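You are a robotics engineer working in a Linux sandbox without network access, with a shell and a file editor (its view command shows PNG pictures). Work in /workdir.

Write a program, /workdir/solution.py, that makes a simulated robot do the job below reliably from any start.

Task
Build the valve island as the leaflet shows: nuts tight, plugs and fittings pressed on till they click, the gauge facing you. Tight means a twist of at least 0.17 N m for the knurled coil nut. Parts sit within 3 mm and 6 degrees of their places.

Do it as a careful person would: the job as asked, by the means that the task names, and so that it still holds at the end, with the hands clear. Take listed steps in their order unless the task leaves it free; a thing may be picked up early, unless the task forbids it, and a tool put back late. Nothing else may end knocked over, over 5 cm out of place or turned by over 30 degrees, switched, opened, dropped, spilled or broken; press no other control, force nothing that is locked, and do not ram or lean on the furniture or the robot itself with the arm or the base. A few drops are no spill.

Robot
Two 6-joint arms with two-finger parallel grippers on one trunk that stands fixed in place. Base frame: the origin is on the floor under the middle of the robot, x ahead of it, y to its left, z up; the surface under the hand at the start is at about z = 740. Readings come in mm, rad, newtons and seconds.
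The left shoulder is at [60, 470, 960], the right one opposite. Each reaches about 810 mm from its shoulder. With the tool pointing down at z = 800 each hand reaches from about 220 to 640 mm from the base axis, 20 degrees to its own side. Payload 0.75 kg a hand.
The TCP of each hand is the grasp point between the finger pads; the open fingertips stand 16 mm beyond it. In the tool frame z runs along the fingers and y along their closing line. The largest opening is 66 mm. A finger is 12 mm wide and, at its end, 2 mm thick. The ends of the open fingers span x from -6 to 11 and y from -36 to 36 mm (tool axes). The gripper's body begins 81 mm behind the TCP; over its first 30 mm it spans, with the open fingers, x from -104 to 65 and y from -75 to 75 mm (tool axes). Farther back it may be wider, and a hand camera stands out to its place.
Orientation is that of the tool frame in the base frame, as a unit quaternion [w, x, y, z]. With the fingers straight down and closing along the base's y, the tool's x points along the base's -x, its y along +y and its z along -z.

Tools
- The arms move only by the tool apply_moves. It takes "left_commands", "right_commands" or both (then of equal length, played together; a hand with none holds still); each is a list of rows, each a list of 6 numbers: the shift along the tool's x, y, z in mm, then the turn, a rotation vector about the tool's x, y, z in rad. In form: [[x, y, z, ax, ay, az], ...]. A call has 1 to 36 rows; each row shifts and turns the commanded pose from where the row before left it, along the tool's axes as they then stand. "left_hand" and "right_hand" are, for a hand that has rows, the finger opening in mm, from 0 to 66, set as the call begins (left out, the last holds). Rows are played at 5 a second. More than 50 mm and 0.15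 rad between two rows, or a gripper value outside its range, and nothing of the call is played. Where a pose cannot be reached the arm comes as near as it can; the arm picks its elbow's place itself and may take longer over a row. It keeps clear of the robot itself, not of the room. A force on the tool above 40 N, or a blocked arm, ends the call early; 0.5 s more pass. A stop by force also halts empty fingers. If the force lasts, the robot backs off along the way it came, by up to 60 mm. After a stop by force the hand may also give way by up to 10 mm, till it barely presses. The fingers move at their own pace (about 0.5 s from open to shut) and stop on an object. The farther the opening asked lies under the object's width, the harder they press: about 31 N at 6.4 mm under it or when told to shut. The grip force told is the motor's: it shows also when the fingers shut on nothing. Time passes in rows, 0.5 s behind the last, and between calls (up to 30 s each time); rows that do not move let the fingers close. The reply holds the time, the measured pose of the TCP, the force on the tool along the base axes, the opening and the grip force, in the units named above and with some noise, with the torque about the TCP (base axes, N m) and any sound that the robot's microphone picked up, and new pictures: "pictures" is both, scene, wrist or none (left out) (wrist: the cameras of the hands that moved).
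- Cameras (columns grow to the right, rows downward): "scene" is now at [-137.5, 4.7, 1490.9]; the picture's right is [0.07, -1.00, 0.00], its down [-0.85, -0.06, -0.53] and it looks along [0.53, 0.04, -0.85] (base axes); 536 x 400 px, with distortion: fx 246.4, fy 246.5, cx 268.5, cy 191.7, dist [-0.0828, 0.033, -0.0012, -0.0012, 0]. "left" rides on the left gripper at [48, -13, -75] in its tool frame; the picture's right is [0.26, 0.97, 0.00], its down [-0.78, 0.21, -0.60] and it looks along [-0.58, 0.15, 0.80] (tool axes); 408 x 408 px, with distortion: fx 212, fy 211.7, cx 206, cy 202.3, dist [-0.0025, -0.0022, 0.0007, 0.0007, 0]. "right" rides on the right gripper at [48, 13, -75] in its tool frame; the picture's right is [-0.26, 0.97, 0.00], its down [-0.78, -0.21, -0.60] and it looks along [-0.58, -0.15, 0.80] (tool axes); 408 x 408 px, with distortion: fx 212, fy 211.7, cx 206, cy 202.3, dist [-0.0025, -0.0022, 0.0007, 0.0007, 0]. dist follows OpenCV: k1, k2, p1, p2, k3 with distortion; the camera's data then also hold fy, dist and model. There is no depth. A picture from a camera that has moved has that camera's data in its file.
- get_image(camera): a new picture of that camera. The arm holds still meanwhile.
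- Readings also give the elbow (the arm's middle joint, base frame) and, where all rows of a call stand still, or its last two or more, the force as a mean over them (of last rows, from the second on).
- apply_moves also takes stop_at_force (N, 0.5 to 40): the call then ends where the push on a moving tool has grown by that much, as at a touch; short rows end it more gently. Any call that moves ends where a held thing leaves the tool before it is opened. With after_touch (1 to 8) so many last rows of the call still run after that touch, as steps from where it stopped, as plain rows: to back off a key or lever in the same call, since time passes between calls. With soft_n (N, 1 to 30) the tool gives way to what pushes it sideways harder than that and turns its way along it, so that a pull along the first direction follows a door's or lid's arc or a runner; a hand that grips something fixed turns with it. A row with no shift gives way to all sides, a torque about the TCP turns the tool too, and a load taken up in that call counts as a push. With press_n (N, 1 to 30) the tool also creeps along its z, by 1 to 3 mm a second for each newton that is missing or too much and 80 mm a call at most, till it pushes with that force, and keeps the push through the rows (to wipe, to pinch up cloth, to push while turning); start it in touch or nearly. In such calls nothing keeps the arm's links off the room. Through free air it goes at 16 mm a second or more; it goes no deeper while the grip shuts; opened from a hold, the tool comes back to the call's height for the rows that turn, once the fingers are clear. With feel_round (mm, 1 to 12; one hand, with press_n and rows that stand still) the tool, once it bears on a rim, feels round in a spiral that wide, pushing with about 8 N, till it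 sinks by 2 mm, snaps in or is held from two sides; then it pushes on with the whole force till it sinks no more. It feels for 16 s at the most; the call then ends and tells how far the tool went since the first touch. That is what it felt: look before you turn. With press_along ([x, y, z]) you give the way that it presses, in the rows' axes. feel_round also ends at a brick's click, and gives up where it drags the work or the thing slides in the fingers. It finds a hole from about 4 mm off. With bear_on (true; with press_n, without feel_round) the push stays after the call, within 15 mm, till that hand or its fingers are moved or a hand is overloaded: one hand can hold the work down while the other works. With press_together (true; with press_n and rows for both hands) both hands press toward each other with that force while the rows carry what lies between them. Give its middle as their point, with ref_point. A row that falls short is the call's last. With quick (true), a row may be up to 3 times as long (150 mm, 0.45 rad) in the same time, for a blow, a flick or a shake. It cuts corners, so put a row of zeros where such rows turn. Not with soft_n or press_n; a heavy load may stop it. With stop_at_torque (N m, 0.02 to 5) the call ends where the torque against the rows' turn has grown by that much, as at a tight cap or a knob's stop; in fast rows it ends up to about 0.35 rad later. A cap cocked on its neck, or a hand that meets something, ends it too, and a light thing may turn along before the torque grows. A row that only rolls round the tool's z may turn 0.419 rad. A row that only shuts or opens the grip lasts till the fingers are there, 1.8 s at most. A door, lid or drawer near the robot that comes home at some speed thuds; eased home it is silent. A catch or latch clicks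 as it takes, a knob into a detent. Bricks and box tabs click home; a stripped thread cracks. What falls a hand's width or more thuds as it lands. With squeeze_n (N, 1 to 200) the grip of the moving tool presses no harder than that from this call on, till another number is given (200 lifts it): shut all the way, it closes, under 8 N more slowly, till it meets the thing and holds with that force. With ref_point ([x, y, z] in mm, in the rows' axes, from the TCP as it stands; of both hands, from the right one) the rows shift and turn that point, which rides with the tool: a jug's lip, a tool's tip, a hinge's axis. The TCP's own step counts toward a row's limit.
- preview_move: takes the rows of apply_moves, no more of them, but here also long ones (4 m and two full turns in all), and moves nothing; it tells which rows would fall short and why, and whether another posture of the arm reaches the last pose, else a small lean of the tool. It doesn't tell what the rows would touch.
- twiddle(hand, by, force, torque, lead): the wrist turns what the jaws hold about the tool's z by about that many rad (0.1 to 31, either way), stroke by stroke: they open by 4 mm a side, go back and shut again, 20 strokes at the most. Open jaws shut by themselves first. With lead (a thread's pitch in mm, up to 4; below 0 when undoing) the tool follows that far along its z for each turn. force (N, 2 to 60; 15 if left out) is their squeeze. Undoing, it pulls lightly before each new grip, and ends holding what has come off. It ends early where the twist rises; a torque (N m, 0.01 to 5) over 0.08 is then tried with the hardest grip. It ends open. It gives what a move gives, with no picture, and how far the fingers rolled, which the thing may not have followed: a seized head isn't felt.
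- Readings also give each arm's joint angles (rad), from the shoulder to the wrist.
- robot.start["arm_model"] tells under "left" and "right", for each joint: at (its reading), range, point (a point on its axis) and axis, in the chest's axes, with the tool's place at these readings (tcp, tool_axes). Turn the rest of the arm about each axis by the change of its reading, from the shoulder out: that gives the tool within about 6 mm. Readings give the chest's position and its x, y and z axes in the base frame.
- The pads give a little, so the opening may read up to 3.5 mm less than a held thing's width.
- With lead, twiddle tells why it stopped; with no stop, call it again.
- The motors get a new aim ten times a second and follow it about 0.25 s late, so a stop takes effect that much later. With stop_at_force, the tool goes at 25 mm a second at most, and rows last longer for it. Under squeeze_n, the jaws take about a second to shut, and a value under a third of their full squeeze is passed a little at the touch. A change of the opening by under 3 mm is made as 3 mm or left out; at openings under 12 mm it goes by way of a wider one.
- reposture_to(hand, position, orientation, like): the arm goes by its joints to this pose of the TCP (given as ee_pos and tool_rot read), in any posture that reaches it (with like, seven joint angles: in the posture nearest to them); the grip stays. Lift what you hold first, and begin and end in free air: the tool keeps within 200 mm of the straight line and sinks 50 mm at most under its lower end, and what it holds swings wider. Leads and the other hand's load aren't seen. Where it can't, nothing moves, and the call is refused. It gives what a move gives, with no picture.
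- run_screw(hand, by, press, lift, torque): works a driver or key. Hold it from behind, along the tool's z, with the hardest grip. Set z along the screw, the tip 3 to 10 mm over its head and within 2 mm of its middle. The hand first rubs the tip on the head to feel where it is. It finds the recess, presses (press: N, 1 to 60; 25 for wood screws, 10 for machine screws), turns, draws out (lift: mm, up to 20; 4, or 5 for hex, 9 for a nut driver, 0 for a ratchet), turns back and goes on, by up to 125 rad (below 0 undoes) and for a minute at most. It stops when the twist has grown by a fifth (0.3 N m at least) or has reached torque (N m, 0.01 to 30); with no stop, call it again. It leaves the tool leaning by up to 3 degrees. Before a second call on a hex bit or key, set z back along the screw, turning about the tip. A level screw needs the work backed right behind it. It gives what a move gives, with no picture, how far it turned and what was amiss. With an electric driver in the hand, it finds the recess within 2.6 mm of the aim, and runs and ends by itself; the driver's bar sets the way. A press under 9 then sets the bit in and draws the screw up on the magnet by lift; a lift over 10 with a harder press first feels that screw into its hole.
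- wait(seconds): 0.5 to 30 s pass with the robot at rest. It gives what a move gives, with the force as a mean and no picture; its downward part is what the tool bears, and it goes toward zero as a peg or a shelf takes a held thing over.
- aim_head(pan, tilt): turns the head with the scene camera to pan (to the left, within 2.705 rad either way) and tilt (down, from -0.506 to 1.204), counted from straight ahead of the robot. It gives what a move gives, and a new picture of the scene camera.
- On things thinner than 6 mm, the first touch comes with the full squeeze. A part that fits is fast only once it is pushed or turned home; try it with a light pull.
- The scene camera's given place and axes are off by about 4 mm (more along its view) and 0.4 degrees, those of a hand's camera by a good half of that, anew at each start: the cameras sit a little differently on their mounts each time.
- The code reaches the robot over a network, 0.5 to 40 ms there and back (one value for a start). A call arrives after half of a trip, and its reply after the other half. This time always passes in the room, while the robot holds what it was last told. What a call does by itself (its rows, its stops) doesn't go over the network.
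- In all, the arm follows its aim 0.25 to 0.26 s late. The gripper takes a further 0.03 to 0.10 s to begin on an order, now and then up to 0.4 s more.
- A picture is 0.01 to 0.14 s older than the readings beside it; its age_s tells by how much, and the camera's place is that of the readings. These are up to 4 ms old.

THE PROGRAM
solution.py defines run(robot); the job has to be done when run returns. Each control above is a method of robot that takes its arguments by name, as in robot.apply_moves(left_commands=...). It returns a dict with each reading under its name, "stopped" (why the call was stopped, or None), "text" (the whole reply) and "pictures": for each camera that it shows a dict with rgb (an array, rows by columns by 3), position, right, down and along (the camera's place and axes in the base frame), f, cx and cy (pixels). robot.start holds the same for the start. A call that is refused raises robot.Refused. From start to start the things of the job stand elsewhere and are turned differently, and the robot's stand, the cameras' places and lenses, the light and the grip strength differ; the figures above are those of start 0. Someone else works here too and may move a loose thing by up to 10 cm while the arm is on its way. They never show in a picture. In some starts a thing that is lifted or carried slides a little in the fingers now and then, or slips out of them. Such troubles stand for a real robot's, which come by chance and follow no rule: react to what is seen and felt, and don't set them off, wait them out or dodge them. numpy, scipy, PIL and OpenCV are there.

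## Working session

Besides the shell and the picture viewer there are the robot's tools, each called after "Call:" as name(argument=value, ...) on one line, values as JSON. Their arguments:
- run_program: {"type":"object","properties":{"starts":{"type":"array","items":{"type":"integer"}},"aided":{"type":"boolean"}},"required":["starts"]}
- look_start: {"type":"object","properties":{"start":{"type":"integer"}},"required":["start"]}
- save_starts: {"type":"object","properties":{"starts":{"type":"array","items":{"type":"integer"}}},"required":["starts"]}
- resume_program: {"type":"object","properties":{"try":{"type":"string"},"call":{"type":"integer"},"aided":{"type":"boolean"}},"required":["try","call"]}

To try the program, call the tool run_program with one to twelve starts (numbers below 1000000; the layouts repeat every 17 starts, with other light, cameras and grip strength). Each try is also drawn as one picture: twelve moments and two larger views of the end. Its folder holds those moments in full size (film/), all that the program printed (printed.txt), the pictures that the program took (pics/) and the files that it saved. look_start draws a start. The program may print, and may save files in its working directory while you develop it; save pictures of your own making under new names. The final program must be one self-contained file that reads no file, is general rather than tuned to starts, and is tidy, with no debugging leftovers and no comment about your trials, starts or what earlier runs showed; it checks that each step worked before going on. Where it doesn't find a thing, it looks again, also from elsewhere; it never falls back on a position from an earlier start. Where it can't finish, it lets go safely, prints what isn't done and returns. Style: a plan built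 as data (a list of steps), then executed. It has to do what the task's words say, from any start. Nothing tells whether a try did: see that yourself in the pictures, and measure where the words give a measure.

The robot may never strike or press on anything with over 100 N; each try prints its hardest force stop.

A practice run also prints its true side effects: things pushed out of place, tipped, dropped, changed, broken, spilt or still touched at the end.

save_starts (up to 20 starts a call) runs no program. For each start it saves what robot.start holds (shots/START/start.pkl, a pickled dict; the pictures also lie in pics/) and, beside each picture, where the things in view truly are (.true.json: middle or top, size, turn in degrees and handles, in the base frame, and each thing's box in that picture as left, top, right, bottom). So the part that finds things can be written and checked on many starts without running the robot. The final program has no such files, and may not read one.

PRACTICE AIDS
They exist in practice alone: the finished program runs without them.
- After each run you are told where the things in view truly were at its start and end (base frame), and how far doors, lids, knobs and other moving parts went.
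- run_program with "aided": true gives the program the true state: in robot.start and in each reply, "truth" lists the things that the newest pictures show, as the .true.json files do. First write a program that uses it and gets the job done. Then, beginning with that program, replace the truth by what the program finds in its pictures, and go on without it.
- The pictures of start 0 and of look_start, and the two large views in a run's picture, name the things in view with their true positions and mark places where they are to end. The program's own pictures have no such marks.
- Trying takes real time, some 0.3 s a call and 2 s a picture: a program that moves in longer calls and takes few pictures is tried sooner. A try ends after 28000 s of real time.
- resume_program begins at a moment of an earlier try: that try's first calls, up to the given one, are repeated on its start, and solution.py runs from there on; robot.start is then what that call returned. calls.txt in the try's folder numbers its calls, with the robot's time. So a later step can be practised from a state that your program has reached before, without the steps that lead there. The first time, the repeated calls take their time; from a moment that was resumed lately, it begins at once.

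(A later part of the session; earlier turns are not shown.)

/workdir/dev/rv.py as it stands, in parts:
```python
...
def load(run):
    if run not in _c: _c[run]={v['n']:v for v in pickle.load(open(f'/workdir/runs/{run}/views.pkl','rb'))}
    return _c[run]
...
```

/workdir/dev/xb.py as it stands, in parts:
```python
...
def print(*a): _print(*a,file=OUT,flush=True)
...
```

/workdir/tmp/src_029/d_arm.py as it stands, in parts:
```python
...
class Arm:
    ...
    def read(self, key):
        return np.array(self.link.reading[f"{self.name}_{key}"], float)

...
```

```bash
cd /workdir && sed -n 300,560p src/g_skills.py; cat dev/dbg.py dev/inj.py dev/build.py
```

```text
        x, y, z = (arm.pose @ self.held)[:3, 3]
        if z > carry.goal[2, 3] + 6:
            self.bench.distrust(apply(carry.goal, middle_of(thing.kind)))
            self.route = Route(self.bench, self.arms, thing, self.route.seats[0])
            self.rise(25)
            raise Trouble(f"something lies where the {thing.kind} was to be set down")
        self.let_go()
        thing.pose = frame((x, y, carry.goal[2, 3]), carry.goal[:3, :3])
        if topples(thing.kind, thing.pose[2, :3]):
            self.bench.lose(thing)

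    # -- putting parts on

    def seat(self, step):
        return self.bench.pose @ (self.bench.fitted[step.base][0] if step.base else np.eye(4)) @ step.place

    def over(self, seat):
        """Where the load's foot is, from its seat."""
        return (inv(seat) @ self.arm.pose @ self.held)[:3, 3]

    def rock(self, seat, trim, heights, angle, push=0.0, phase=0.0, radius=0.0):
        """Move the load through some heights over its seat, while it wobbles about its foot by an angle
        and the foot feels round in a circle."""
        path, count = [], len(heights)
        for number, height in enumerate(heights, 1):
            swell, turned = min(1, number / 2, (count - number) / 2), 0.8 * number + phase
            spoke = swell * np.array([math.cos(turned), math.sin(turned), 0.4 * math.sin(1.7 * turned)])
            foot = frame((*(trim + radius * spoke[:2]), height), rot(math.radians(angle) * spoke))
            path.append(self.arm.solve(seat @ foot @ inv(self.held)))
        self.arm.follow(path, push)

    def clicked(self):
        """Whether the step's part has snapped in, and not popped out again."""
        return re.findall("snap|pop", " ".join(["pop", *self.link.sounds]))[-1] == "snap"

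    def lower(self, seat, trim, floor, efforts):
        """Bring the load down to a height over its seat, or till it clicks. Returns whether it got there."""
        mouth, stuck, rounds = KINDS[self.load.kind].mouth, 0, 0
        aim = self.over(seat)[2]
        while (height := self.over(seat)[2]) > floor and not self.clicked():
            if stuck == len(efforts):
                return False
            outside = height > mouth - 1.5
            if outside and not stuck:
                trim -= 0.4 * self.over(seat)[:2]
            (push, angle), radius = efforts[stuck], min(0.8 * stuck, 3) * outside
            start, aim, rounds = aim, max(aim - 5, height - (2 if stuck else 6), -2), rounds + 1
            heights = np.linspace(start, aim, 2 if height > mouth + 6 else 11)[1:]
            self.rock(seat, trim, heights, angle, push, 2 * rounds, radius)
            stuck = stuck + 1 if height - self.over(seat)[2] < 1 else 0
            note("   low", self.over(seat), trim, stuck, push, self.arm.read("ft_force"), self.arm.opening, self.link.sounds)
        return True

    def withdraw(self, seat):
        """Lift the load off its post or out of its port."""
        seat = seat @ turn(Z, heading(inv(seat) @ self.arm.pose @ self.held))
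        height, clear = self.over(seat)[2], KINDS[self.load.kind].mouth + 10
        if height < clear:
            self.rock(seat, self.over(seat)[:2], np.linspace(height, clear, int((clear - height) / 2) + 4)[1:], 1.2)

    def insert(self):
        """Bring the load home. Returns False if, as it sits in the fingers, that cannot be done."""
        arm, kind, width = self.arm, KINDS[self.load.kind], round(self.width)
        carry = self.route.carry_on(arm, self.held, width, home=True)
        if not np.isfinite(carry.cost):
            return False
        seat = carry.goal
        self.travel(arm, shift(z=kind.mouth + 28) @ seat @ inv(self.held))
        for attempt in range(4):
            self.sight()
            if not self.route.allows(arm, inv(self.held), width, seat):
                return False
            if attempt == 0:
                arm.go(shift(z=kind.mouth + 10) @ seat @ inv(self.held), 6)
            elif getattr(self, kind.joint)(seat, np.zeros(2)):
                return True
            else:
                self.withdraw(seat)
        raise Trouble(f"the {self.load.kind} does not go on")

    def slide(self, seat, trim):
        for _ in range(3):
            if not self.lower(seat, trim, 0.8, EASING) and self.over(seat)[2] > 3:
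                return False
            self.sight()
            if self.over(seat)[2] < 1.8:
                return True
        return False

    def thread(self, seat, trim):
        """Set a nut on its post and give it its first turn."""
        mouth = KINDS["nut"].mouth
        if not self.lower(seat, trim, mouth - 2.4, GENTLE[:5]) and self.over(seat)[2] > mouth - 1.5:
            return False
        place = shift(*self.over(seat) - (0, 0, 1))
        self.arm.follow([self.arm.solve(seat @ place @ turn(Z, -a) @ inv(self.held)) for a in range(0, 41, 5)], push=3)
        return True

    def snap(self, seat, trim):
        self.lower(seat, trim, 3.0, GENTLE)
        if not self.clicked() and self.over(seat)[2] < 5:
            self.lower(seat, trim, -4, PRESSING)
        return self.clicked()

    def confirm(self, step, search=0.0):
        """Check a part on the island by eye, in doubt from a second side as well. If it is home, it
        belongs to the island from now on."""
        kind, seat = KINDS[step.kind], self.seat(step)
        threaded = kind.joint == "thread"
        highest = {"slide": 2.0, "thread": kind.mouth - 1.4, "snap": 3.5 if self.clicked() else -np.inf}[kind.joint]
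        loose = None
        for side in range(2):
            if side:
                self.travel(*Terrain(self.bench.heights()).vantage([self.arm], apply(seat, middle_of(step.kind)), 170, 45), 66)
            offset = self.inspect(step, kind.mouth - 3 if threaded else search, max(search, 4))
            if offset is None:
                continue
            spin = 0 if kind.round else heading(offset)
            if norm(offset[:2, 3]) < 2.5 and offset[2, 3] < highest and slant(offset) < 5 and abs(spin) < 5:
                place = shift(z=offset[2, 3] * threaded) @ turn(Z, spin * (step.kind == "coil"))
                self.bench.build_in(step.name, step.kind, inv(self.bench.pose) @ seat @ place)
                self.bench.missing.remove(step.kind)
                return True
            loose = Thing(step.kind, seat @ offset)
        if loose:
            self.bench.adopt(loose)
        return False

    # -- the steps

    def fit(self, step):
        """Fetch a part, by way of the table if need be, and put it on."""
        thing = None
        for _ in range(6):
            if not self.load:
                self.take(step.kind, self.seat(step), thing)
            thing = self.load
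            if self.insert():
                break
            self.put_down()
        else:
            raise Trouble(f"no grasp brings the {step.name} home")
        self.let_go()
        self.bench.lose(thing)
        if not self.confirm(step):
            raise Trouble(f"the {step.name} is not home")

    def nut_height(self, step, expected):
        """Measure how far a nut stands above its seat. One that is off its thread is to be fitted anew."""
        bench, offset = self.bench, self.inspect(step, expected, 3)
        if offset is None or norm(offset[:2, 3]) > 3 or offset[2, 3] > KINDS["nut"].mouth - 1:
            self.rise(25)
            del bench.fitted[step.name]
            bench.missing.append(step.kind)
            if not self.confirm(step, 6):
                raise Trouble(f"the {step.name} is not on its thread")
            raise Trouble(f"the {step.name} is hard to see")
        bench.build_in(step.name, step.kind, inv(bench.pose) @ self.seat(step) @ shift(z=max(offset[2, 3], 0)))
        return offset[2, 3]

    def tighten(self, step):
        """Turn a nut down stroke by stroke, till it sits on its coil and twice meets the twist asked for."""
        if step.name not in self.bench.fitted:
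            self.fit(step)
        seat, opening = self.seat(step), NUT_WIDTH + PLAYS[0]
        height = (inv(seat) @ self.bench.pose @ self.bench.fitted[step.name][0])[2, 3]
        with self.bench.without(step.name):
            terrain = Terrain(self.bench.heights())
        arm, grasp, azimuths = terrain.stroke(self.arms, frame(apply(seat, (0, 0, NUT_GRIP))), NUT_WIDTH)
        sink = PITCH * np.ptp(azimuths) / 360
        note("tighten", arm.name, azimuths[[0, -1]], slant(grasp))

        def at(azimuth, lift=0.0):
            return frame(apply(seat, (0, 0, NUT_GRIP + max(height, 0) + lift))) @ turn(Z, azimuth) @ grasp

        def stroke():
            """Grip, turn, open and go back. Returns whether the twist ended the turn."""
            if norm(miss := arm.miss(at(azimuths[0]))) > 3.2:
                arm.close_in(at(azimuths[0]), miss / 2)
            note("   at", arm.miss(at(azimuths[0])))
            arm.grip(0)
            if not NUT_WIDTH - 6 < arm.opening < NUT_WIDTH + 1:
                arm.grip(opening)
                raise Trouble(f"the fingers have missed the {step.name}")
            free = arm.follow([arm.solve(at(a)) for a in azimuths[1:]], stop_at_torque=TIGHT)
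            reached = azimuths[np.argmin([gap(arm.pose, at(a))[1] for a in azimuths])]
            note("   stroke", round(height, 2), free, reached, arm.opening)
            if not free:
                arm.grip(opening)
                arm.anchor()
            arm.follow([arm.aim] * 2 + [arm.solve(at(a)) for a in azimuths[::-1] if a >= reached], opening=opening)
            return not free

        self.travel(arm, at(azimuths[0], 25), opening)
        height = self.nut_height(step, height)
        arm.go(at(azimuths[0]), 5)
        firm = idle = 0
        while firm < 2:
            before, count = height, 0
            while count < 5 and firm < 2:
                firm, count = firm + 1 if stroke() else 0, count + 1
                height -= sink * (not firm)
            height = self.nut_height(step, max(height, 0))
            idle = idle + 1 if before - height < 0.3 * count * sink else 0
            if idle > 1 and firm < 2:
                raise Trouble(f"the {step.name} does not get tight")
        if height > 1.2:
            raise Trouble(f"the {step.name} binds before it is down")
        self.bench.build_in(step.name, step.kind, inv(self.bench.pose) @ seat)
        self.rise(25)

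    def recover(self, step):
        """After a mishap: get the hand free and empty. Returns whether the part turns out to be home."""
        arm, thing, seat = self.arm, self.load, self.seat(step)
        if arm is None:
            return False
        at_seat = thing and norm(self.over(seat)[:2]) < 12 and self.over(seat)[2] < KINDS[thing.kind].mouth + 35
        if self.holding:
            if at_seat:
                self.withdraw(seat)
            self.rise(15)
            self.put_down()
            return False
        if thing:
            thing.pose, self.load = arm.pose @ self.held, None
            self.bench.lose(thing)
            arm.grip(self.width + PLAYS[1])
        elif step.action == "tighten":
            arm.grip(max(arm.opening, NUT_WIDTH + PLAYS[0]))
        self.rise(HOVER)
        return at_seat and self.confirm(step, KINDS[thing.kind].mouth / 2)

    def carry_out(self, step):
        """Do a step, and after each mishap do it again."""
        self.link.sounds.clear()
        self.bench.tried.clear()
        for attempt in range(ATTEMPTS):
            note("STEP", step.action, step.name, attempt)
            try:
                return getattr(self, step.action)(step)
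            except Trouble as trouble:
                note("TROUBLE", trouble)
                last = trouble
            for _ in range(3):
                with contextlib.suppress(Trouble):
                    if self.recover(step) and step.action == "fit":
                        return None
                    break
        raise Trouble(f"{step.action} {step.name}: {last}")

    def retire(self):
        """Leave whatever is still held on what lies under it, and take the hands clear."""
        with contextlib.suppress(Trouble):
            if self.load:
                depth = apply(self.arm.pose @ self.held, corners_of(self.load.kind))[:, 2].min() - TABLE
                with contextlib.suppress(Trouble):
                    self.arm.go(shift(z=-depth) @ self.arm.pose, 4, stop_at_force=10)
                self.let_go()
            self.park()
# ---- development harness
import pickle,time,os,traceback
np.set_printoptions(precision=2,suppress=True,linewidth=220)
DEG=np.array([1,1,1,57.3,57.3,57.3])
OUT=open('out.txt','w');CALLS=[0,0,0.0];VIEWS=[];LOG=[]
def note(*a):
    print(f'[{CALLS[0]} p{CALLS[1]} t{CALLS[2]:.0f} c{time.process_time():.0f}]',*[float(x) if isinstance(x,np.floating) else x for x in a],file=OUT,flush=True)
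_call=Link.call
def _logged(self,tool,**k):
    before=self.reading;r=_call(self,tool,**k);CALLS[0]+=1;CALLS[2]=r.get('t',CALLS[2])
    if r.get('pictures'): CALLS[1]+=1
    if tool=='wait':
        mv=[np.array(r[a+'_ee_pos'])-before[a+'_ee_pos'] for a in ('left','right')];mv=max(mv,key=norm)
        if norm(mv)>0.5: note('  settle',mv)
    extra=[l for l in r.get('text','').splitlines() if not l.startswith(('left','right','chest','head','t:','stops so','picture'))]
    if (extra and tool=='apply_moves') or r.get('stopped'): note('  >>',tool,r.get('stopped'),extra)
    LOG.append((tool,k,{a:b for a,b in r.items() if a!='pictures'}));return r
Link.call=_logged
_view=Arm.view
def _viewed(self,picture=None):
    v=_view(self,picture)
    w=WORKER[0]
    if picture is None and w.bench:
        VIEWS.append(dict(n=CALLS[1],call=CALLS[0],arm=self.name,pic={k:x for k,x in dict(rgb=v.rgb.astype('u1'),f=v.focal[0],fy=v.focal[1],cx=v.centre[0],cy=v.centre[1],dist=v.dist).items()},
            pose=v.pose,tool=self.pose,opening=self.opening,M=w.bench.pose,things=[(t.kind,t.pose) for t in w.bench.things if t is not w.load],
            fitted={k:p for k,(p,_) in w.bench.fitted.items()},load=w.load and (w.load.kind,w.held)))
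    return v
Arm.view=_viewed
WORKER=[None]
_init=Worker.__init__
def _made(self,robot): WORKER[0]=self;_init(self,robot)
Worker.__init__=_made
def _state(w):
    b=w.bench
    return dict(calls=list(CALLS),arms=[{k:v for k,v in a.__dict__.items() if k!='link'} for a in w.arms],arm=w.arm and w.arm.name,M=b.pose,bare=np.packbits(b.bare>0),
        things=[(t.kind,t.pose) for t in b.things],missing=list(b.missing),fitted={k:p for k,(p,_) in b.fitted.items()})
_carry=Worker.carry_out
def _carried(self,step):
    pickle.dump(_state(self),open(f'state_{step.action}_{step.name.replace(" ","_")}.pkl','wb'));note('=====',step.action,step.name)
    if STOP_AT and step.name==STOP_AT: raise Trouble('dev stop')
    return _carry(self,step)
Worker.carry_out=_carried
_tinit=Trouble.__init__
def _troubled(self,*a): _tinit(self,*a);note('  trouble raised:',str(a[0])[:150])
Trouble.__init__=_troubled
_take_in=Bench.take_in
def _taken(self,v):
    if not v.hiding:
        VIEWS.append(dict(n=CALLS[1],call=CALLS[0],arm='scene',pic=dict(rgb=v.rgb.astype('u1'),f=v.focal[0],fy=v.focal[1],cx=v.centre[0],cy=v.centre[1],dist=v.dist),pose=v.pose,M=self.pose,
            things=[(t.kind,t.pose) for t in self.things],fitted={k:p for k,(p,_) in self.fitted.items()},load=None))
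    else: VIEWS[-1].update(pose=v.pose,tool=v.hiding[0][1])
    return _take_in(self,v)
Bench.take_in=_taken
RESUME,STOP_AT=None,None
_run=run
def _resumed(robot):
    st=pickle.load(open(RESUME,'rb'));CALLS[:]=st['calls']
    w=Worker.__new__(Worker);WORKER[0]=w;w.link=Link(robot);w.arms=[]
    for d in st['arms']:
        a=Arm.__new__(Arm);a.__dict__.update(d);a.link=w.link;w.arms.append(a)
    w.arm=next((a for a in w.arms if a.name==st['arm']),None);w.load=w.held=w.width=w.route=None;w.viewpoints=itertools.cycle(VIEWPOINTS)
    b=w.bench=Bench(st['M'],st['missing']);b.bare=np.unpackbits(st['bare']).reshape(b.bare.shape).copy();b.things=[Thing(*t) for t in st['things']]
    plan=leaflet();kinds={s.name:s.kind for s in plan}
    for k,p in st['fitted'].items(): b.build_in(k,kinds[k],p)
    first=[f'state_{s.action}_{s.name.replace(" ","_")}.pkl' for s in plan].index(os.path.basename(RESUME))
    try:
        for s in plan[first:]: w.carry_out(s)
    except Trouble as e: print('Stopped',e)
    w.retire()
def run(robot):
    try: (_resumed if RESUME else _run)(robot)
    except Exception: note(traceback.format_exc());print('CRASH')
    finally:
        note('END');pickle.dump(VIEWS,open('views.pkl','wb'));pickle.dump(LOG,open('log.pkl','wb'))

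# ---- drop injector (development only): lets each part fall once on its first loaded travel
import random
INJ=dict(armed=False,n=0,rng=None)
SKIP_TIGHTEN=True
_follow=Arm.follow
_travel=Worker.travel
def _truth(kind):
    return [(t.get('name'),t.get('middle'),t.get('turn')) for t in (WORKER[0].link.reading.get('truth') or []) if kind.split()[-1] in str(t.get('name'))]
def _travelled(self,arm,goal,opening=None):
    if self.load and INJ['armed']:
        INJ['armed']=False
        def cut(a,path,push=0.0,**o):
            Arm.follow=_follow
            k=INJ['rng'].choice([0,0,3,4,5,6,6,7,8,len(path)//2]);k=min(k,len(path)-2)
            if k: a.follow(path[:k])
            a.follow(path[k:k+2],opening=self.width+7)
            note('INJECT drop',self.load.kind,k,len(path),(a.pose@self.held)[:3,3])
            a.grip(0);a.aim,a.command,a.bearing=a.joints,a.joints,np.zeros(6);a.anchor()
            raise Trouble('injected slip')
        Arm.follow=cut
    try: return _travel(self,arm,goal,opening)
    finally: Arm.follow=_follow
Worker.travel=_travelled
_examine=Worker.examine
def _examined(self,thing):
    _examine(self,thing);T=[t for t in self.link.reading.get('truth') or [] if thing.kind.split()[-1] in t['name'].replace('coil ','')]
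    if T: t=min(T,key=lambda t:norm(t['centre']-thing.middle));note('  truth',t['name'],t['centre'],'tilt',t['tilt'],'heading',(t['yaw']+270)%360-180)
Worker.examine=_examined
_carry2=Worker.carry_out
def _carried2(self,step):
    if INJ['rng'] is None: INJ['rng']=random.Random(int(abs(self.bench.pose[0,3])*1000)+int(SEED))
    if step.action=='tighten' and SKIP_TIGHTEN: return
    if step.base and step.base not in self.bench.fitted: note('SKIPPED',step.name);return
    INJ['armed']=step.action=='fit' and (not ONLY or any(k in step.kind for k in ONLY.split(',')))
    try: _carry2(self,step)
    except Trouble as e:
        note('STEP FAILED',step.name,e);print('FAILED',step.name,e)
        if self.load: self.retire()
Worker.carry_out=_carried2
ONLY='';SEED=0
import sys,glob,re
# build.py [final | NAME=value ...]: concatenates src/*.py (and the dev harness) into solution.py
s=''.join(open(f).read() for f in sorted(glob.glob('/workdir/src/[a-z]_*.py')))
if sys.argv[1:]==['final']:
    s=re.sub(r'^ *note\(.*\n','',s,flags=re.M)
else:
    s+='\n\n'+open('/workdir/dev/dbg.py').read()
    for a in sys.argv[1:]:
        if '=' in a: k,v=a.split('=');s+=f'{k}={v!r}\n'
        else: s+=open(a).read()
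compile(s,'solution.py','exec')
open('/workdir/solution.py','w').write(s)
```

```bash
cd /workdir && cat tmp/s.py tmp/v.py tmp/p2.py dev/rv.py dev/sub.py dev/sum3.sh dev/sum.sh; ls runs | tail -8
```

```text
exec(open('/workdir/dev/rv.py').read())
ims=[]
for a in sys.argv[1:]:
    run,kind,ns,xy=a.split(':');R=[restore(run,int(n)) for n in ns.split(',')];b=R[-1][2];xy=np.array(xy.split(','),float);t0=time.time()
    views=[r[1] for r in R]
    g=[t for t in b.of_kind(kind) if norm(t.middle[:2]-xy)<30]
    if g: g=g[0];b.lose(g)
    else: g=b.rummage(views,kind,xy,100).thing
    f=b.settle(views,g);print(a,round(time.time()-t0),'s',round(f.merit,2),f.thing.middle,f.thing.pose[2,:3])
    ims+=[cv2.resize(overlay(v,[f.thing.body],v.hiding,s=5,crop=14),(300,300)) for v in (views*3)[:3]]
cv2.imwrite('/workdir/tmp/o2.png',sheet(ims,6))
exec(open('/workdir/dev/rv.py').read())
ims=[]
for a in sys.argv[1:]:
    run,ns=a.split(':')
    for n in ns.split(','):
        d=load(run)[int(n)];im=d['pic']['rgb'][...,::-1]
        im=(im[::-1,::-1] if d['arm']!='scene' else cv2.resize(im[40:240,168:368],(408,408),interpolation=cv2.INTER_CUBIC)).copy()
        cv2.putText(im,f'{run} {n}',(3,14),0,0.5,(255,0,0),1);ims.append(im)
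cv2.imwrite('/workdir/tmp/o.png',sheet(ims,3))
exec(open('/workdir/dev/rv.py').read())
ims=[]
def show(B,t,tool=None,w=20):
    h=B.heights(but=t);im=cv2.applyColorMap(np.uint8(np.clip(h*3.,0,255)),cv2.COLORMAP_JET);im[h==0]=255
    c=np.int32(t.middle[:2]-B.CORNER);P=np.pad(im,((100,100),(100,100),(0,0)));im=cv2.resize(P[c[0]:c[0]+200,c[1]:c[1]+200],None,fx=2,fy=2,interpolation=0)
    def px(p): return np.int32(((p[...,:2]-B.CORNER-c+100)*2)[...,::-1])
    for s in t.shape: cv2.polylines(im,[cv2.convexHull(px(apply(t.pose,s.corners)))],True,(0,0,0),1)
    if tool is not None:
        for p in px(apply(tool,hand_points(w+4)[0][:90])): cv2.circle(im,p.tolist(),1,(255,0,255),-1)
    return im[::-1,::-1].copy()
if __name__=='__main__':
  for a in sys.argv[1:]:
    run,st,kind,name=a.split(':');B,arms=state(run,'fit '+st);t=B.of_kind(kind)[0];t0=time.time()
    r=Route(B,arms,t,seat_of(B,name));c1,c2=r.first_carry(True),r.first_carry(False);c=min(c1,c2,key=lambda c:c.cost)
    print(a,t.pose[:3,3],round(c1.cost,1),round(c2.cost,1),'remaining',r.remaining.min().round(1),round(time.time()-t0),'s')
    g,w,d=grasps_of(kind);S=same_as(kind,t.pose)
    for arm in arms:
        T=(S[:,None]@g[None]).reshape(-1,4,4);ok=(np.abs(T[:,2,1])<.48)&(T[:,2,2]<-.35);T=T[ok];W=np.tile(w,len(S))[ok]
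        st=np.isfinite(arm.strain(T))&np.isfinite(arm.strain(shift(z=HOVER)@T));print('  ',arm.name,'reach',st.sum(),'of',len(T),'free',np.isfinite(r.cost(arm,g,w,S)).sum())
    ims.append(show(B,t,c.start@c.grasp if np.isfinite(c.cost) else None,c.width))
  cv2.imwrite('/workdir/tmp/o.png',sheet(ims,3))
exec(open('/workdir/dev/sv.py').read())
import os
QUIET=[False]
def note(*a):
    if not QUIET[0]: print(*a)
DEG=np.array([1,1,1,57.3,57.3,57.3])
KIND_OF={s.name:s.kind for s in leaflet()}
_c={}
def load(run):
    if run not in _c: _c[run]={v['n']:v for v in pickle.load(open(f'/workdir/runs/{run}/views.pkl','rb'))}
    return _c[run]
def restore(run,n):
    d=load(run)[n];v=View(d['pic'],d['pose'],[(finger_shape(round(d['opening'],1)),d['tool'])] if 'tool' in d else [])
    b=Bench(d['M'],[]);b.things=[Thing(*t) for t in d['things']]
    for k,p in d['fitted'].items(): b.build_in(k,KIND_OF[k],p)
    b.take_in(v)
    return d,v,b
def nearest(d,b):
    return min(b.things,key=lambda t:norm((t.middle-apply(d['tool'],PAD))[:2]))
import re
def lines(run,pat):
    out=[]
    for l in open(f'/workdir/runs/{run}/out.txt'):
        m=re.match(r'\[(\d+) p(\d+) t\d+ c\d+\]\s+(.*)',l)
        if m and re.search(pat,m[3]): out.append((int(m[2]),m[3]))
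    return out
STEPS={s.name:s for s in leaflet()}
def seat_of(b,name):
    s=STEPS[name];return b.pose@(b.fitted[s.base][0] if s.base else np.eye(4))@s.place
def reg(v,b,others=()):
    s=fit(v,b.island,b.pose,(3,3,3,1.5,1.5,1.5),[*v.hiding,*others],(7,5,4,3,2,2,2),frame(apply(v.pose,(0,0,130))))
    v.pose=b.pose@inv(s.pose)@v.pose
    return s
def state(run,step):
    st=pickle.load(open(f'/workdir/runs/{run}/state_{step.replace(" ","_")}.pkl','rb'));arms=[]
    for d in st['arms']:
        a=Arm.__new__(Arm);a.__dict__.update(d);arms.append(a)
    b=Bench(st['M'],st['missing']);b.bare=np.unpackbits(st['bare']).reshape(b.bare.shape).copy();b.things=[Thing(*t) for t in st['things']]
    for k,p in st['fitted'].items(): b.build_in(k,KIND_OF[k],p)
    return b,arms
def sub(p,*pairs):
    p='/workdir/'+p;s=open(p).read()
    for a,b in zip(pairs[::2],pairs[1::2]):
        assert s.count(a)==1,(p,a,s.count(a))
        s=s.replace(a,b)
    open(p,'w').write(s)
def between(p,a,b,new):
    p='/workdir/'+p;s=open(p).read();i=s.index(a);j=s.index(b,i) if b else len(s)
    open(p,'w').write(s[:i]+new+s[j:])
#!/bin/bash
# sum3.sh RUN : condensed story of a drop test
grep -E "=====|examined|truth|  settle [a-z]|TROUBLE|put down|take |FAILED|rummage" /workdir/runs/$1/out.txt | grep -v "injected slip" | sed -E 's/array//g; s/np.float64//g; s/ t[0-9]* c[0-9]*//; s/np\.//g; s/^\[[0-9]* (p[0-9]*)\]/\1/; s/ +/ /g; s/\(([0-9.]*)\)/\1/g; s/\.[0-9]+([] ,])/\1/4g' | cut -c1-125
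#!/bin/bash
# sum.sh NNN : troubles in each run
for d in /workdir/runs/$1_start*; do echo "## $(basename $d): $(tail -1 $d/out.txt)"; grep -E "trouble raised|Traceback|Error|fell|thud|pop|crack|stopped" $d/out.txt | grep -v "   low" | grep -v "torque grew" | grep -v "raised: the .* arm was stopp" | cut -c1-150 | head -${2:-25}; done
028_start12
028_start14
029_start11
029_start14
030_start0
030_start5
031_start3
031_start8
```

```bash
cd /workdir && grep -n "=====\|INJECT\|TROUBLE\|lost\|examined\|truth\|STEP FAILED\|rummage\|settle [a-z]" runs/031_start3/out.txt | cut -c1-220 | sed -n 1,140p
```

```text
37:[49 p11 t70 c10] ===== fit blue valve
43:[64 p13 t100 c11] INJECT drop blue valve 0 15 [407.34  24.21 772.57]
45:[66 p13 t101 c11] TROUBLE injected slip
46:[66 p13 t101 c11] lost blue valve
54:[97 p19 t164 c14] lost blue valve
55:[97 p19 t164 c16]   settle blue valve 0.96 [(835, np.float64(0.96), False), (772, np.float64(0.96), False), (566, np.float64(0.81), False)]
56:[97 p19 t164 c16]   examined blue valve 0.96 (array([380.37,  37.36, 751.45]), array([ 0.01, -0.01,  1.  ]), -19)
57:[97 p19 t164 c16]   truth blue valve [381.0, 29.0, 753.0] tilt 0 heading -20.0
92:[156 p27 t272 c19] lost blue valve
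95:[158 p28 t273 c19] ===== fit green valve
103:[173 p30 t296 c21] INJECT drop green valve 5 24 [483.26 242.89 784.52]
105:[175 p30 t298 c21] TROUBLE injected slip
106:[175 p30 t298 c21] lost green valve
114:[202 p36 t343 c23] lost green valve
115:[202 p36 t343 c25]   settle green valve 0.87 [(724, np.float64(0.87), False), (615, np.float64(0.83), False), (389, np.float64(0.7), False)]
116:[202 p36 t343 c25]   examined green valve 0.87 (array([470.97, 251.66, 752.28]), array([ 0.  , -0.01,  1.  ]), 53)
117:[202 p36 t343 c25]   truth green valve [471.0, 244.0, 753.0] tilt 0 heading 53.0
120:[208 p38 t352 c27] lost green valve
121:[208 p38 t352 c27] lost red valve
124:[208 p38 t352 c29] TROUBLE the green valve is not where it was
136:[242 p46 t407 c33] lost green valve
137:[242 p46 t407 c35]   settle green valve 0.84 [(693, np.float64(0.84), False), (573, np.float64(0.8), False), (354, np.float64(0.68), False)]
138:[242 p46 t407 c35]   examined green valve 0.84 (array([470.96, 251.64, 752.51]), array([ 0., -0.,  1.]), 53)
139:[242 p46 t407 c35]   truth green valve [471.0, 244.0, 753.0] tilt 0 heading 53.0
144:[259 p50 t443 c36] lost red valve
145:[259 p50 t443 c38]   settle red valve 1.0 [(963, np.float64(1.0), False), (889, np.float64(1.0), False), (692, np.float64(0.87), False)]
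146:[259 p50 t443 c38]   examined red valve 1.0 (array([354.61, 263.38, 752.73]), array([ 0., -0.,  1.]), -1)
147:[259 p50 t443 c38]   truth red valve [354.0, 255.0, 753.0] tilt 0 heading -1.0
183:[317 p58 t539 c41] lost green valve
186:[319 p59 t540 c41] ===== fit red valve
193:[333 p61 t558 c43] INJECT drop red valve 0 23 [372.21 260.14 769.29]
195:[335 p61 t560 c43] TROUBLE injected slip
196:[335 p61 t560 c43] lost red valve
204:[362 p67 t607 c46] lost red valve
205:[362 p67 t607 c48]   settle red valve 1.0 [(914, np.float64(1.0), False), (850, np.float64(1.0), False), (644, np.float64(0.87), False)]
206:[362 p67 t607 c48]   examined red valve 1.0 (array([353.7 , 258.27, 752.64]), array([ 0., -0.,  1.]), -5)
207:[362 p67 t607 c48]   truth red valve [353.0, 250.0, 753.0] tilt 0 heading -5.0
240:[420 p75 t702 c51] lost red valve
244:[422 p76 t703 c51] ===== fit blue coil
251:[437 p78 t724 c52] INJECT drop coil 7 14 [562.86  34.45 859.53]
253:[439 p78 t725 c52] TROUBLE injected slip
254:[439 p78 t725 c52] lost coil
264:[472 p84 t785 c55] lost coil
265:[472 p84 t785 c60]   settle coil 0.88 [(940, np.float64(0.88), False), (199, np.float64(0.53), False), (182, np.float64(0.59), np.True_)]
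266:[472 p84 t785 c60]   examined coil 0.88 (array([425.46,  65.37, 754.22]), array([ 0.  , -0.01,  1.  ]), 129)
267:[472 p84 t785 c60]   truth solenoid coil [425.0, 57.0, 755.0] tilt 0 heading 129.0
288:[503 p89 t842 c62] lost coil
292:[505 p90 t843 c62] ===== fit green coil
299:[518 p92 t860 c63] INJECT drop coil 3 5 [390.78  44.79 762.33]
301:[520 p92 t862 c63] TROUBLE injected slip
302:[520 p92 t862 c63] lost coil
310:[548 p98 t911 c67] lost coil
311:[548 p98 t911 c73]   settle coil 0.91 [(964, np.float64(0.91), False), (223, np.float64(0.57), False), (212, np.float64(0.63), np.True_)]
312:[548 p98 t911 c73]   examined coil 0.91 (array([412.56,  38.8 , 753.89]), array([ 0.  , -0.02,  1.  ]), 123)
313:[548 p98 t911 c73]   truth solenoid coil [413.0, 30.0, 755.0] tilt 0 heading 123.0
335:[584 p103 t983 c75] lost coil
339:[586 p104 t984 c75] ===== fit red coil
346:[601 p106 t1005 c76] INJECT drop coil 4 12 [499.94  81.47 794.57]
348:[603 p106 t1007 c76] TROUBLE injected slip
349:[603 p106 t1007 c76] lost coil
357:[635 p112 t1075 c80] lost coil
358:[635 p112 t1075 c85]   settle coil 0.94 [(879, np.float64(0.94), False), (284, np.float64(0.71), np.True_), (256, np.float64(0.65), False)]
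359:[635 p112 t1075 c85]   examined coil 0.94 (array([512.83, 135.06, 754.9 ]), array([ 0., -0.,  1.]), -9)
360:[635 p112 t1075 c85]   truth solenoid coil [513.0, 126.0, 755.0] tilt 0 heading -9.0
392:[690 p120 t1161 c88] lost coil
396:[692 p121 t1162 c88] ===== fit blue nut
403:[706 p123 t1178 c88] INJECT drop nut 3 32 [ 488.69 -134.59  780.41]
405:[708 p123 t1180 c88] TROUBLE injected slip
406:[708 p123 t1180 c88] lost nut
414:[735 p129 t1226 c90] lost nut
415:[735 p129 t1226 c91]   settle nut 0.95 [(222, np.float64(0.94), False), (137, np.float64(0.68), False)]
416:[735 p129 t1226 c91]   examined nut 0.94 (array([ 487.61, -141.6 ,  746.41]), array([-0.01,  0.  ,  1.  ]), 0)
417:[735 p129 t1226 c91]   truth knurled coil nut [487.0, -151.0, 748.0] tilt 0 heading -142.0
425:[746 p131 t1239 c91] TROUBLE the right arm was stopped in row 3 (right hand): the held thing left the tool; the commanded pose is now the measured one
426:[746 p131 t1239 c91] lost nut
434:[774 p137 t1289 c93] lost nut
435:[774 p137 t1289 c94]   settle nut 0.94 [(229, np.float64(0.94), False), (189, np.float64(0.74), False)]
436:[774 p137 t1289 c94]   examined nut 0.94 (array([ 471.59, -309.09,  747.14]), array([-0., -0.,  1.]), 0)
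437:[774 p137 t1289 c94]   truth knurled coil nut [472.0, -318.0, 748.0] tilt 0 heading -166.0
448:[798 p141 t1327 c95] lost nut
452:[800 p142 t1328 c95] ===== fit green nut
459:[813 p144 t1348 c95] INJECT drop nut 16 33 [ 552.93 -145.17  843.  ]
461:[815 p144 t1349 c95] TROUBLE injected slip
462:[815 p144 t1349 c95] lost nut
469:[833 p148 t1374 c102]   rummage nut [ 499.48 -217.11  752.  ] 0.97 (array([ 499.07, -221.45,  747.37]), 1)
482:[856 p152 t1410 c103] lost nut
486:[858 p153 t1411 c104] ===== fit red nut
493:[877 p157 t1442 c111]   rummage nut [ 531.13 -110.62  828.  ] 0.06 (array([ 525.96, -120.07,  826.3 ]), 72)
494:[877 p157 t1442 c116]   rummage nut [ 523.13 -142.62  804.  ] 0.11 (array([ 520.93, -149.65,  804.15]), 60)
496:[877 p157 t1442 c116] TROUBLE no nut is to be seen
501:[898 p161 t1490 c123]   rummage nut [511.13  -2.62 856.  ] 0.03 (array([510.94, -13.59, 856.22]), 94)
502:[898 p161 t1490 c124]   rummage nut [567.13  53.38 856.  ] 0.03 (array([510.94, -13.59, 856.22]), 94)
504:[898 p161 t1490 c124] TROUBLE no nut is to be seen
509:[920 p165 t1542 c132]   rummage nut [ 535.13 -102.62  836.  ] 0.08 (array([529.1 , -96.92, 837.17]), 118)
510:[920 p165 t1542 c133]   rummage nut [ 519.13 -126.62  816.  ] 0.08 (array([529.1 , -96.92, 837.17]), 118)
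512:[920 p165 t1542 c133] TROUBLE no nut is to be seen
517:[939 p169 t1583 c135]   rummage nut [551.13  57.38 856.  ] 0.0 None
518:[939 p169 t1583 c142]   rummage nut [507.13  29.38 856.  ] 0.0 None
520:[939 p169 t1583 c142] TROUBLE no nut is to be seen
527:[958 p173 t1624 c150]   rummage nut [535.13 -94.62 840.  ] 0.11 (array([ 533.67, -105.91,  840.48]), 87)
528:[958 p173 t1624 c153]   rummage nut [611.13  57.38 856.  ] 0.11 (array([ 533.67, -105.91,  840.48]), 87)
530:[958 p173 t1624 c153] TROUBLE no nut is to be seen
535:[976 p177 t1669 c156]   rummage nut [535.13  41.38 840.  ] 0.0 None
536:[976 p177 t1669 c157]   rummage nut [543.13  57.38 808.  ] 0.0 None
538:[976 p177 t1669 c157] TROUBLE no nut is to be seen
544:[995 p181 t1705 c163]   rummage nut [ 527.13 -106.62  856.  ] 0.0 (array([ 516.44, -111.72,  857.06]), 156)
545:[995 p181 t1705 c164]   rummage nut [ 531.13 -142.62  856.  ] 0.0 (array([ 516.44, -111.72,  857.06]), 156)
547:[995 p181 t1705 c164] TROUBLE no nut is to be seen
552:[1015 p185 t1750 c171]   rummage nut [ 531.13 -110.62  828.  ] 0.08 (array([ 530.66, -111.27,  823.27]), 112)
553:[1015 p185 t1750 c177]   rummage nut [ 523.13 -138.62  808.  ] 0.12 (array([ 518.62, -137.77,  806.4 ]), 42)
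555:[1015 p185 t1750 c177] TROUBLE no nut is to be seen
557:[1016 p185 t1763 c177] STEP FAILED red nut fit red nut: no nut is to be seen
558:[1016 p185 t1763 c177] ===== fit blue plug
564:[1029 p187 t1779 c178] INJECT drop plug 6 17 [ 617.17 -128.08  864.6 ]
566:[1031 p187 t1780 c178] TROUBLE injected slip
567:[1031 p187 t1780 c178] lost plug
576:[1058 p193 t1827 c180] lost plug
577:[1058 p193 t1827 c182]   settle plug 0.86 [(444, np.float64(0.86), False), (298, np.float64(0.78), np.True_), (293, np.float64(0.8), np.True_)]
578:[1058 p193 t1827 c182]   examined plug 0.86 (array([ 548.94, -233.63,  749.9 ]), array([0.01, 1.  , 0.  ]), 43)
579:[1058 p193 t1827 c182]   truth coil plug [549.0, -242.0, 751.0] tilt 90 heading -147.0
582:[1065 p195 t1843 c183] lost plug
585:[1065 p195 t1843 c183] TROUBLE the plug is not where it was
594:[1091 p201 t1890 c186] lost nut
595:[1091 p201 t1890 c187]   settle nut 0.87 [(178, np.float64(0.87), False), (119, np.float64(0.71), False)]
596:[1091 p201 t1890 c187]   examined nut 0.87 (array([ 499.33, -222.04,  747.06]), array([ 0.  , -0.01,  1.  ]), 0)
597:[1091 p201 t1890 c187]   truth knurled coil nut [499.0, -231.0, 748.0] tilt 0 heading -158.0
602:[1109 p205 t1930 c188] lost plug
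603:[1109 p205 t1930 c203]   rummage plug [ 771.14 -197.94  784.  ] 0.53 (array([ 762.11, -186.28,  778.16]), 112)
604:[1109 p205 t1930 c219]   rummage plug [ 783.14 -225.94  764.  ] 0.5 (array([ 763.76, -217.92,  791.58]), 98)
605:[1109 p205 t1930 c220]   settle plug 0.5 [(80, np.float64(0.57), False), (32, np.float64(0.5), False), (-45, np.float64(0.44), False)]
606:[1109 p205 t1930 c220]   examined plug 0.57 (array([ 763.27, -218.57,  791.72]), array([ 0.91, -0.41, -0.11]), -162)
607:[1109 p205 t1930 c220]   truth coil plug [549.0, -242.0, 751.0] tilt 90 heading -147.0
633:[1165 p214 t2062 c225] lost plug
637:[1167 p215 t2063 c225] ===== fit green plug
643:[1182 p217 t2083 c226] INJECT drop plug 4 24 [ 590.48 -290.22  806.77]
645:[1184 p217 t2085 c226] TROUBLE injected slip
646:[1184 p217 t2085 c226] lost plug
655:[1211 p223 t2129 c229] lost plug
656:[1211 p223 t2129 c231]   settle plug 0.86 [(407, np.float64(0.86), False), (278, np.float64(0.71), False), (207, np.float64(0.67), False)]
657:[1211 p223 t2129 c231]   examined plug 0.86 (array([ 506.08, -253.01,  753.43]), array([0.01, 0.02, 1.  ]), 9)
```

```bash
cd /workdir && sed -n '37,56p;92,94p;462,470p;579,601p' runs/031_start3/out.txt | cut -c1-200; python - <<'E'
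exec(open('/workdir/dev/rv.py').read())
d=load('031_start3')[148]
for k,p in d['things']: print(k,p[:3,3].round(0))
E
python tmp/v.py 031_start3:145,146,147,148,195,196
```

```text
[49 p11 t70 c10] ===== fit blue valve
[49 p11 t70 c10] STEP fit blue valve 0
[49 p11 t70 c10] take blue valve left 9.4 [395.43  30.19 739.94] [-15.   0.  19.] True
[56 p12 t91 c10]   match blue valve 1.0 (array([395.87,  30.54, 738.88]), -25, 0)
[60 p13 t96 c10]   miss [-0.43 -0.39 -0.84]
[61 p13 t97 c10]   shut 27.2 33.5
[64 p13 t100 c11] INJECT drop blue valve 0 15 [407.34  24.21 772.57]
[66 p13 t101 c11]   trouble raised: injected slip
[66 p13 t101 c11] TROUBLE injected slip
[66 p13 t101 c11] lost blue valve
[68 p13 t104 c11] STEP fit blue valve 1
[76 p15 t119 c11]   register False 0.86 1111 [-0.74 -0.55  0.16  0.06 -0.08  0.04]
[76 p15 t119 c13]   match blue valve 0.94 (array([393.4 ,  33.54, 739.24]), -20, 1)
[82 p16 t134 c13]   register False 0.83 714 [-1.08 -1.2  -1.96 -0.2  -0.34  0.17]
[86 p17 t141 c13]   register False 0.66 76 [-1.01  0.93  1.61 -0.89  0.26 -0.21]
[93 p18 t157 c14]   register False 0.0 0 [ 0. -0.  0.  0.  0.  0.]
[97 p19 t164 c14]   register False 0.79 203 [-2.3  -0.58  2.77  0.52  0.27  0.66]
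[97 p19 t164 c14] lost blue valve
[97 p19 t164 c16]   settle blue valve 0.96 [(835, np.float64(0.96), False), (772, np.float64(0.96), False), (566, np.float64(0.81), False)]
[97 p19 t164 c16]   examined blue valve 0.96 (array([380.37,  37.36, 751.45]), array([ 0.01, -0.01,  1.  ]), -19)
[156 p27 t272 c19] lost blue valve
[158 p28 t273 c19]   register False 0.82 369 [-0.14 -0.17 -0.33 -0.16 -0.42  0.22]
[158 p28 t273 c19]   inspect blue valve 1.0 161 [ 0.    0.24 -0.11  0.17 -0.14 -0.19]
[815 p144 t1349 c95] lost nut
[817 p144 t1352 c95] STEP fit green nut 1
[820 p144 t1356 c95]   settle [-0.5 -0.2 -0.3]
[825 p146 t1362 c96]   register False 0.83 817 [-0.16  0.49  0.49 -0.24  0.2  -0.08]
[829 p147 t1367 c96]   register False 0.82 914 [ 0.28 -0.68  0.04  0.24  0.34  0.17]
[829 p147 t1367 c96]   match nut 0.18 (array([ 646.8 , -414.69,  752.48]), -48, 90)
[833 p148 t1374 c97]   register False 0.88 1192 [-0.05  0.35 -0.59  0.01 -0.38 -0.08]
[833 p148 t1374 c102]   rummage nut [ 499.48 -217.11  752.  ] 0.97 (array([ 499.07, -221.45,  747.37]), 1)
[833 p148 t1374 c103] take nut right 6.8 [ 487.54 -141.58  738.61] [0. 0. 8.] True
[1058 p193 t1827 c182]   truth coil plug [549.0, -242.0, 751.0] tilt 90 heading -147.0
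[1058 p193 t1827 c182] take plug right 5.7 [ 507.41 -227.46  739.44] [ 0.  0. 17.] True
[1063 p194 t1842 c183]   match plug 0.15 (array([ 504.13, -227.89,  739.41]), 15, 0)
[1065 p195 t1843 c183] lost plug
[1065 p195 t1843 c183]   match nut 0.98 (array([ 499.41, -221.77,  739.37]), 0, 0)
[1065 p195 t1843 c183]   trouble raised: the plug is not where it was
[1065 p195 t1843 c183] TROUBLE the plug is not where it was
[1066 p195 t1844 c183] STEP fit blue plug 2
[1073 p196 t1856 c183]   settle [ 0.9  0.1 -0.6]
[1074 p197 t1856 c183]   register False 0.79 866 [ 1.36  0.93  0.39 -0.12  0.13 -0.08]
[1074 p197 t1856 c185]   match plug 0.77 (array([ 775.96, -207.2 ,  750.9 ]), 174, 90)
[1078 p198 t1864 c185]   register False 0.88 236 [-2.06 -1.29  1.3   0.13 -0.03 -0.07]
[1082 p199 t1871 c185]   register False 0.77 745 [ 0.5  -0.28  0.97 -0.11  0.33 -0.13]
[1086 p200 t1877 c186]   register False 0.9 256 [-0.13  0.02 -1.62  0.83 -0.3  -0.26]
[1091 p201 t1890 c186]   register False 0.91 132 [ 0.14  0.06  0.85 -0.33  0.09  0.19]
[1091 p201 t1890 c186] lost nut
[1091 p201 t1890 c187]   settle nut 0.87 [(178, np.float64(0.87), False), (119, np.float64(0.71), False)]
[1091 p201 t1890 c187]   examined nut 0.87 (array([ 499.33, -222.04,  747.06]), array([ 0.  , -0.01,  1.  ]), 0)
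[1091 p201 t1890 c187]   truth knurled coil nut [499.0, -231.0, 748.0] tilt 0 heading -158.0
[1095 p202 t1898 c187]   register False 0.0 0 [0. 0. 0. 0. 0. 0.]
[1099 p203 t1908 c187]   register False 0.0 0 [0. 0. 0. 0. 0. 0.]
[1105 p204 t1926 c187]   register False 0.77 106 [ 2.66 -0.59 -0.94  0.69  1.29  0.27]
[1109 p205 t1930 c188]   register False 0.93 64 [ 0.99  1.64 -0.44 -0.65  0.79  0.21]
block [ 670. -286.  741.]
elbow [ 705. -257.  748.]
gauge [ 689. -325.  748.]
plug [ 507. -227.  739.]
plug [ 572. -258.  740.]
plug [ 567. -345.  740.]
silencer [ 650. -245.  748.]
silencer [ 635. -314.  748.]
nut [ 488. -142.  739.]
```

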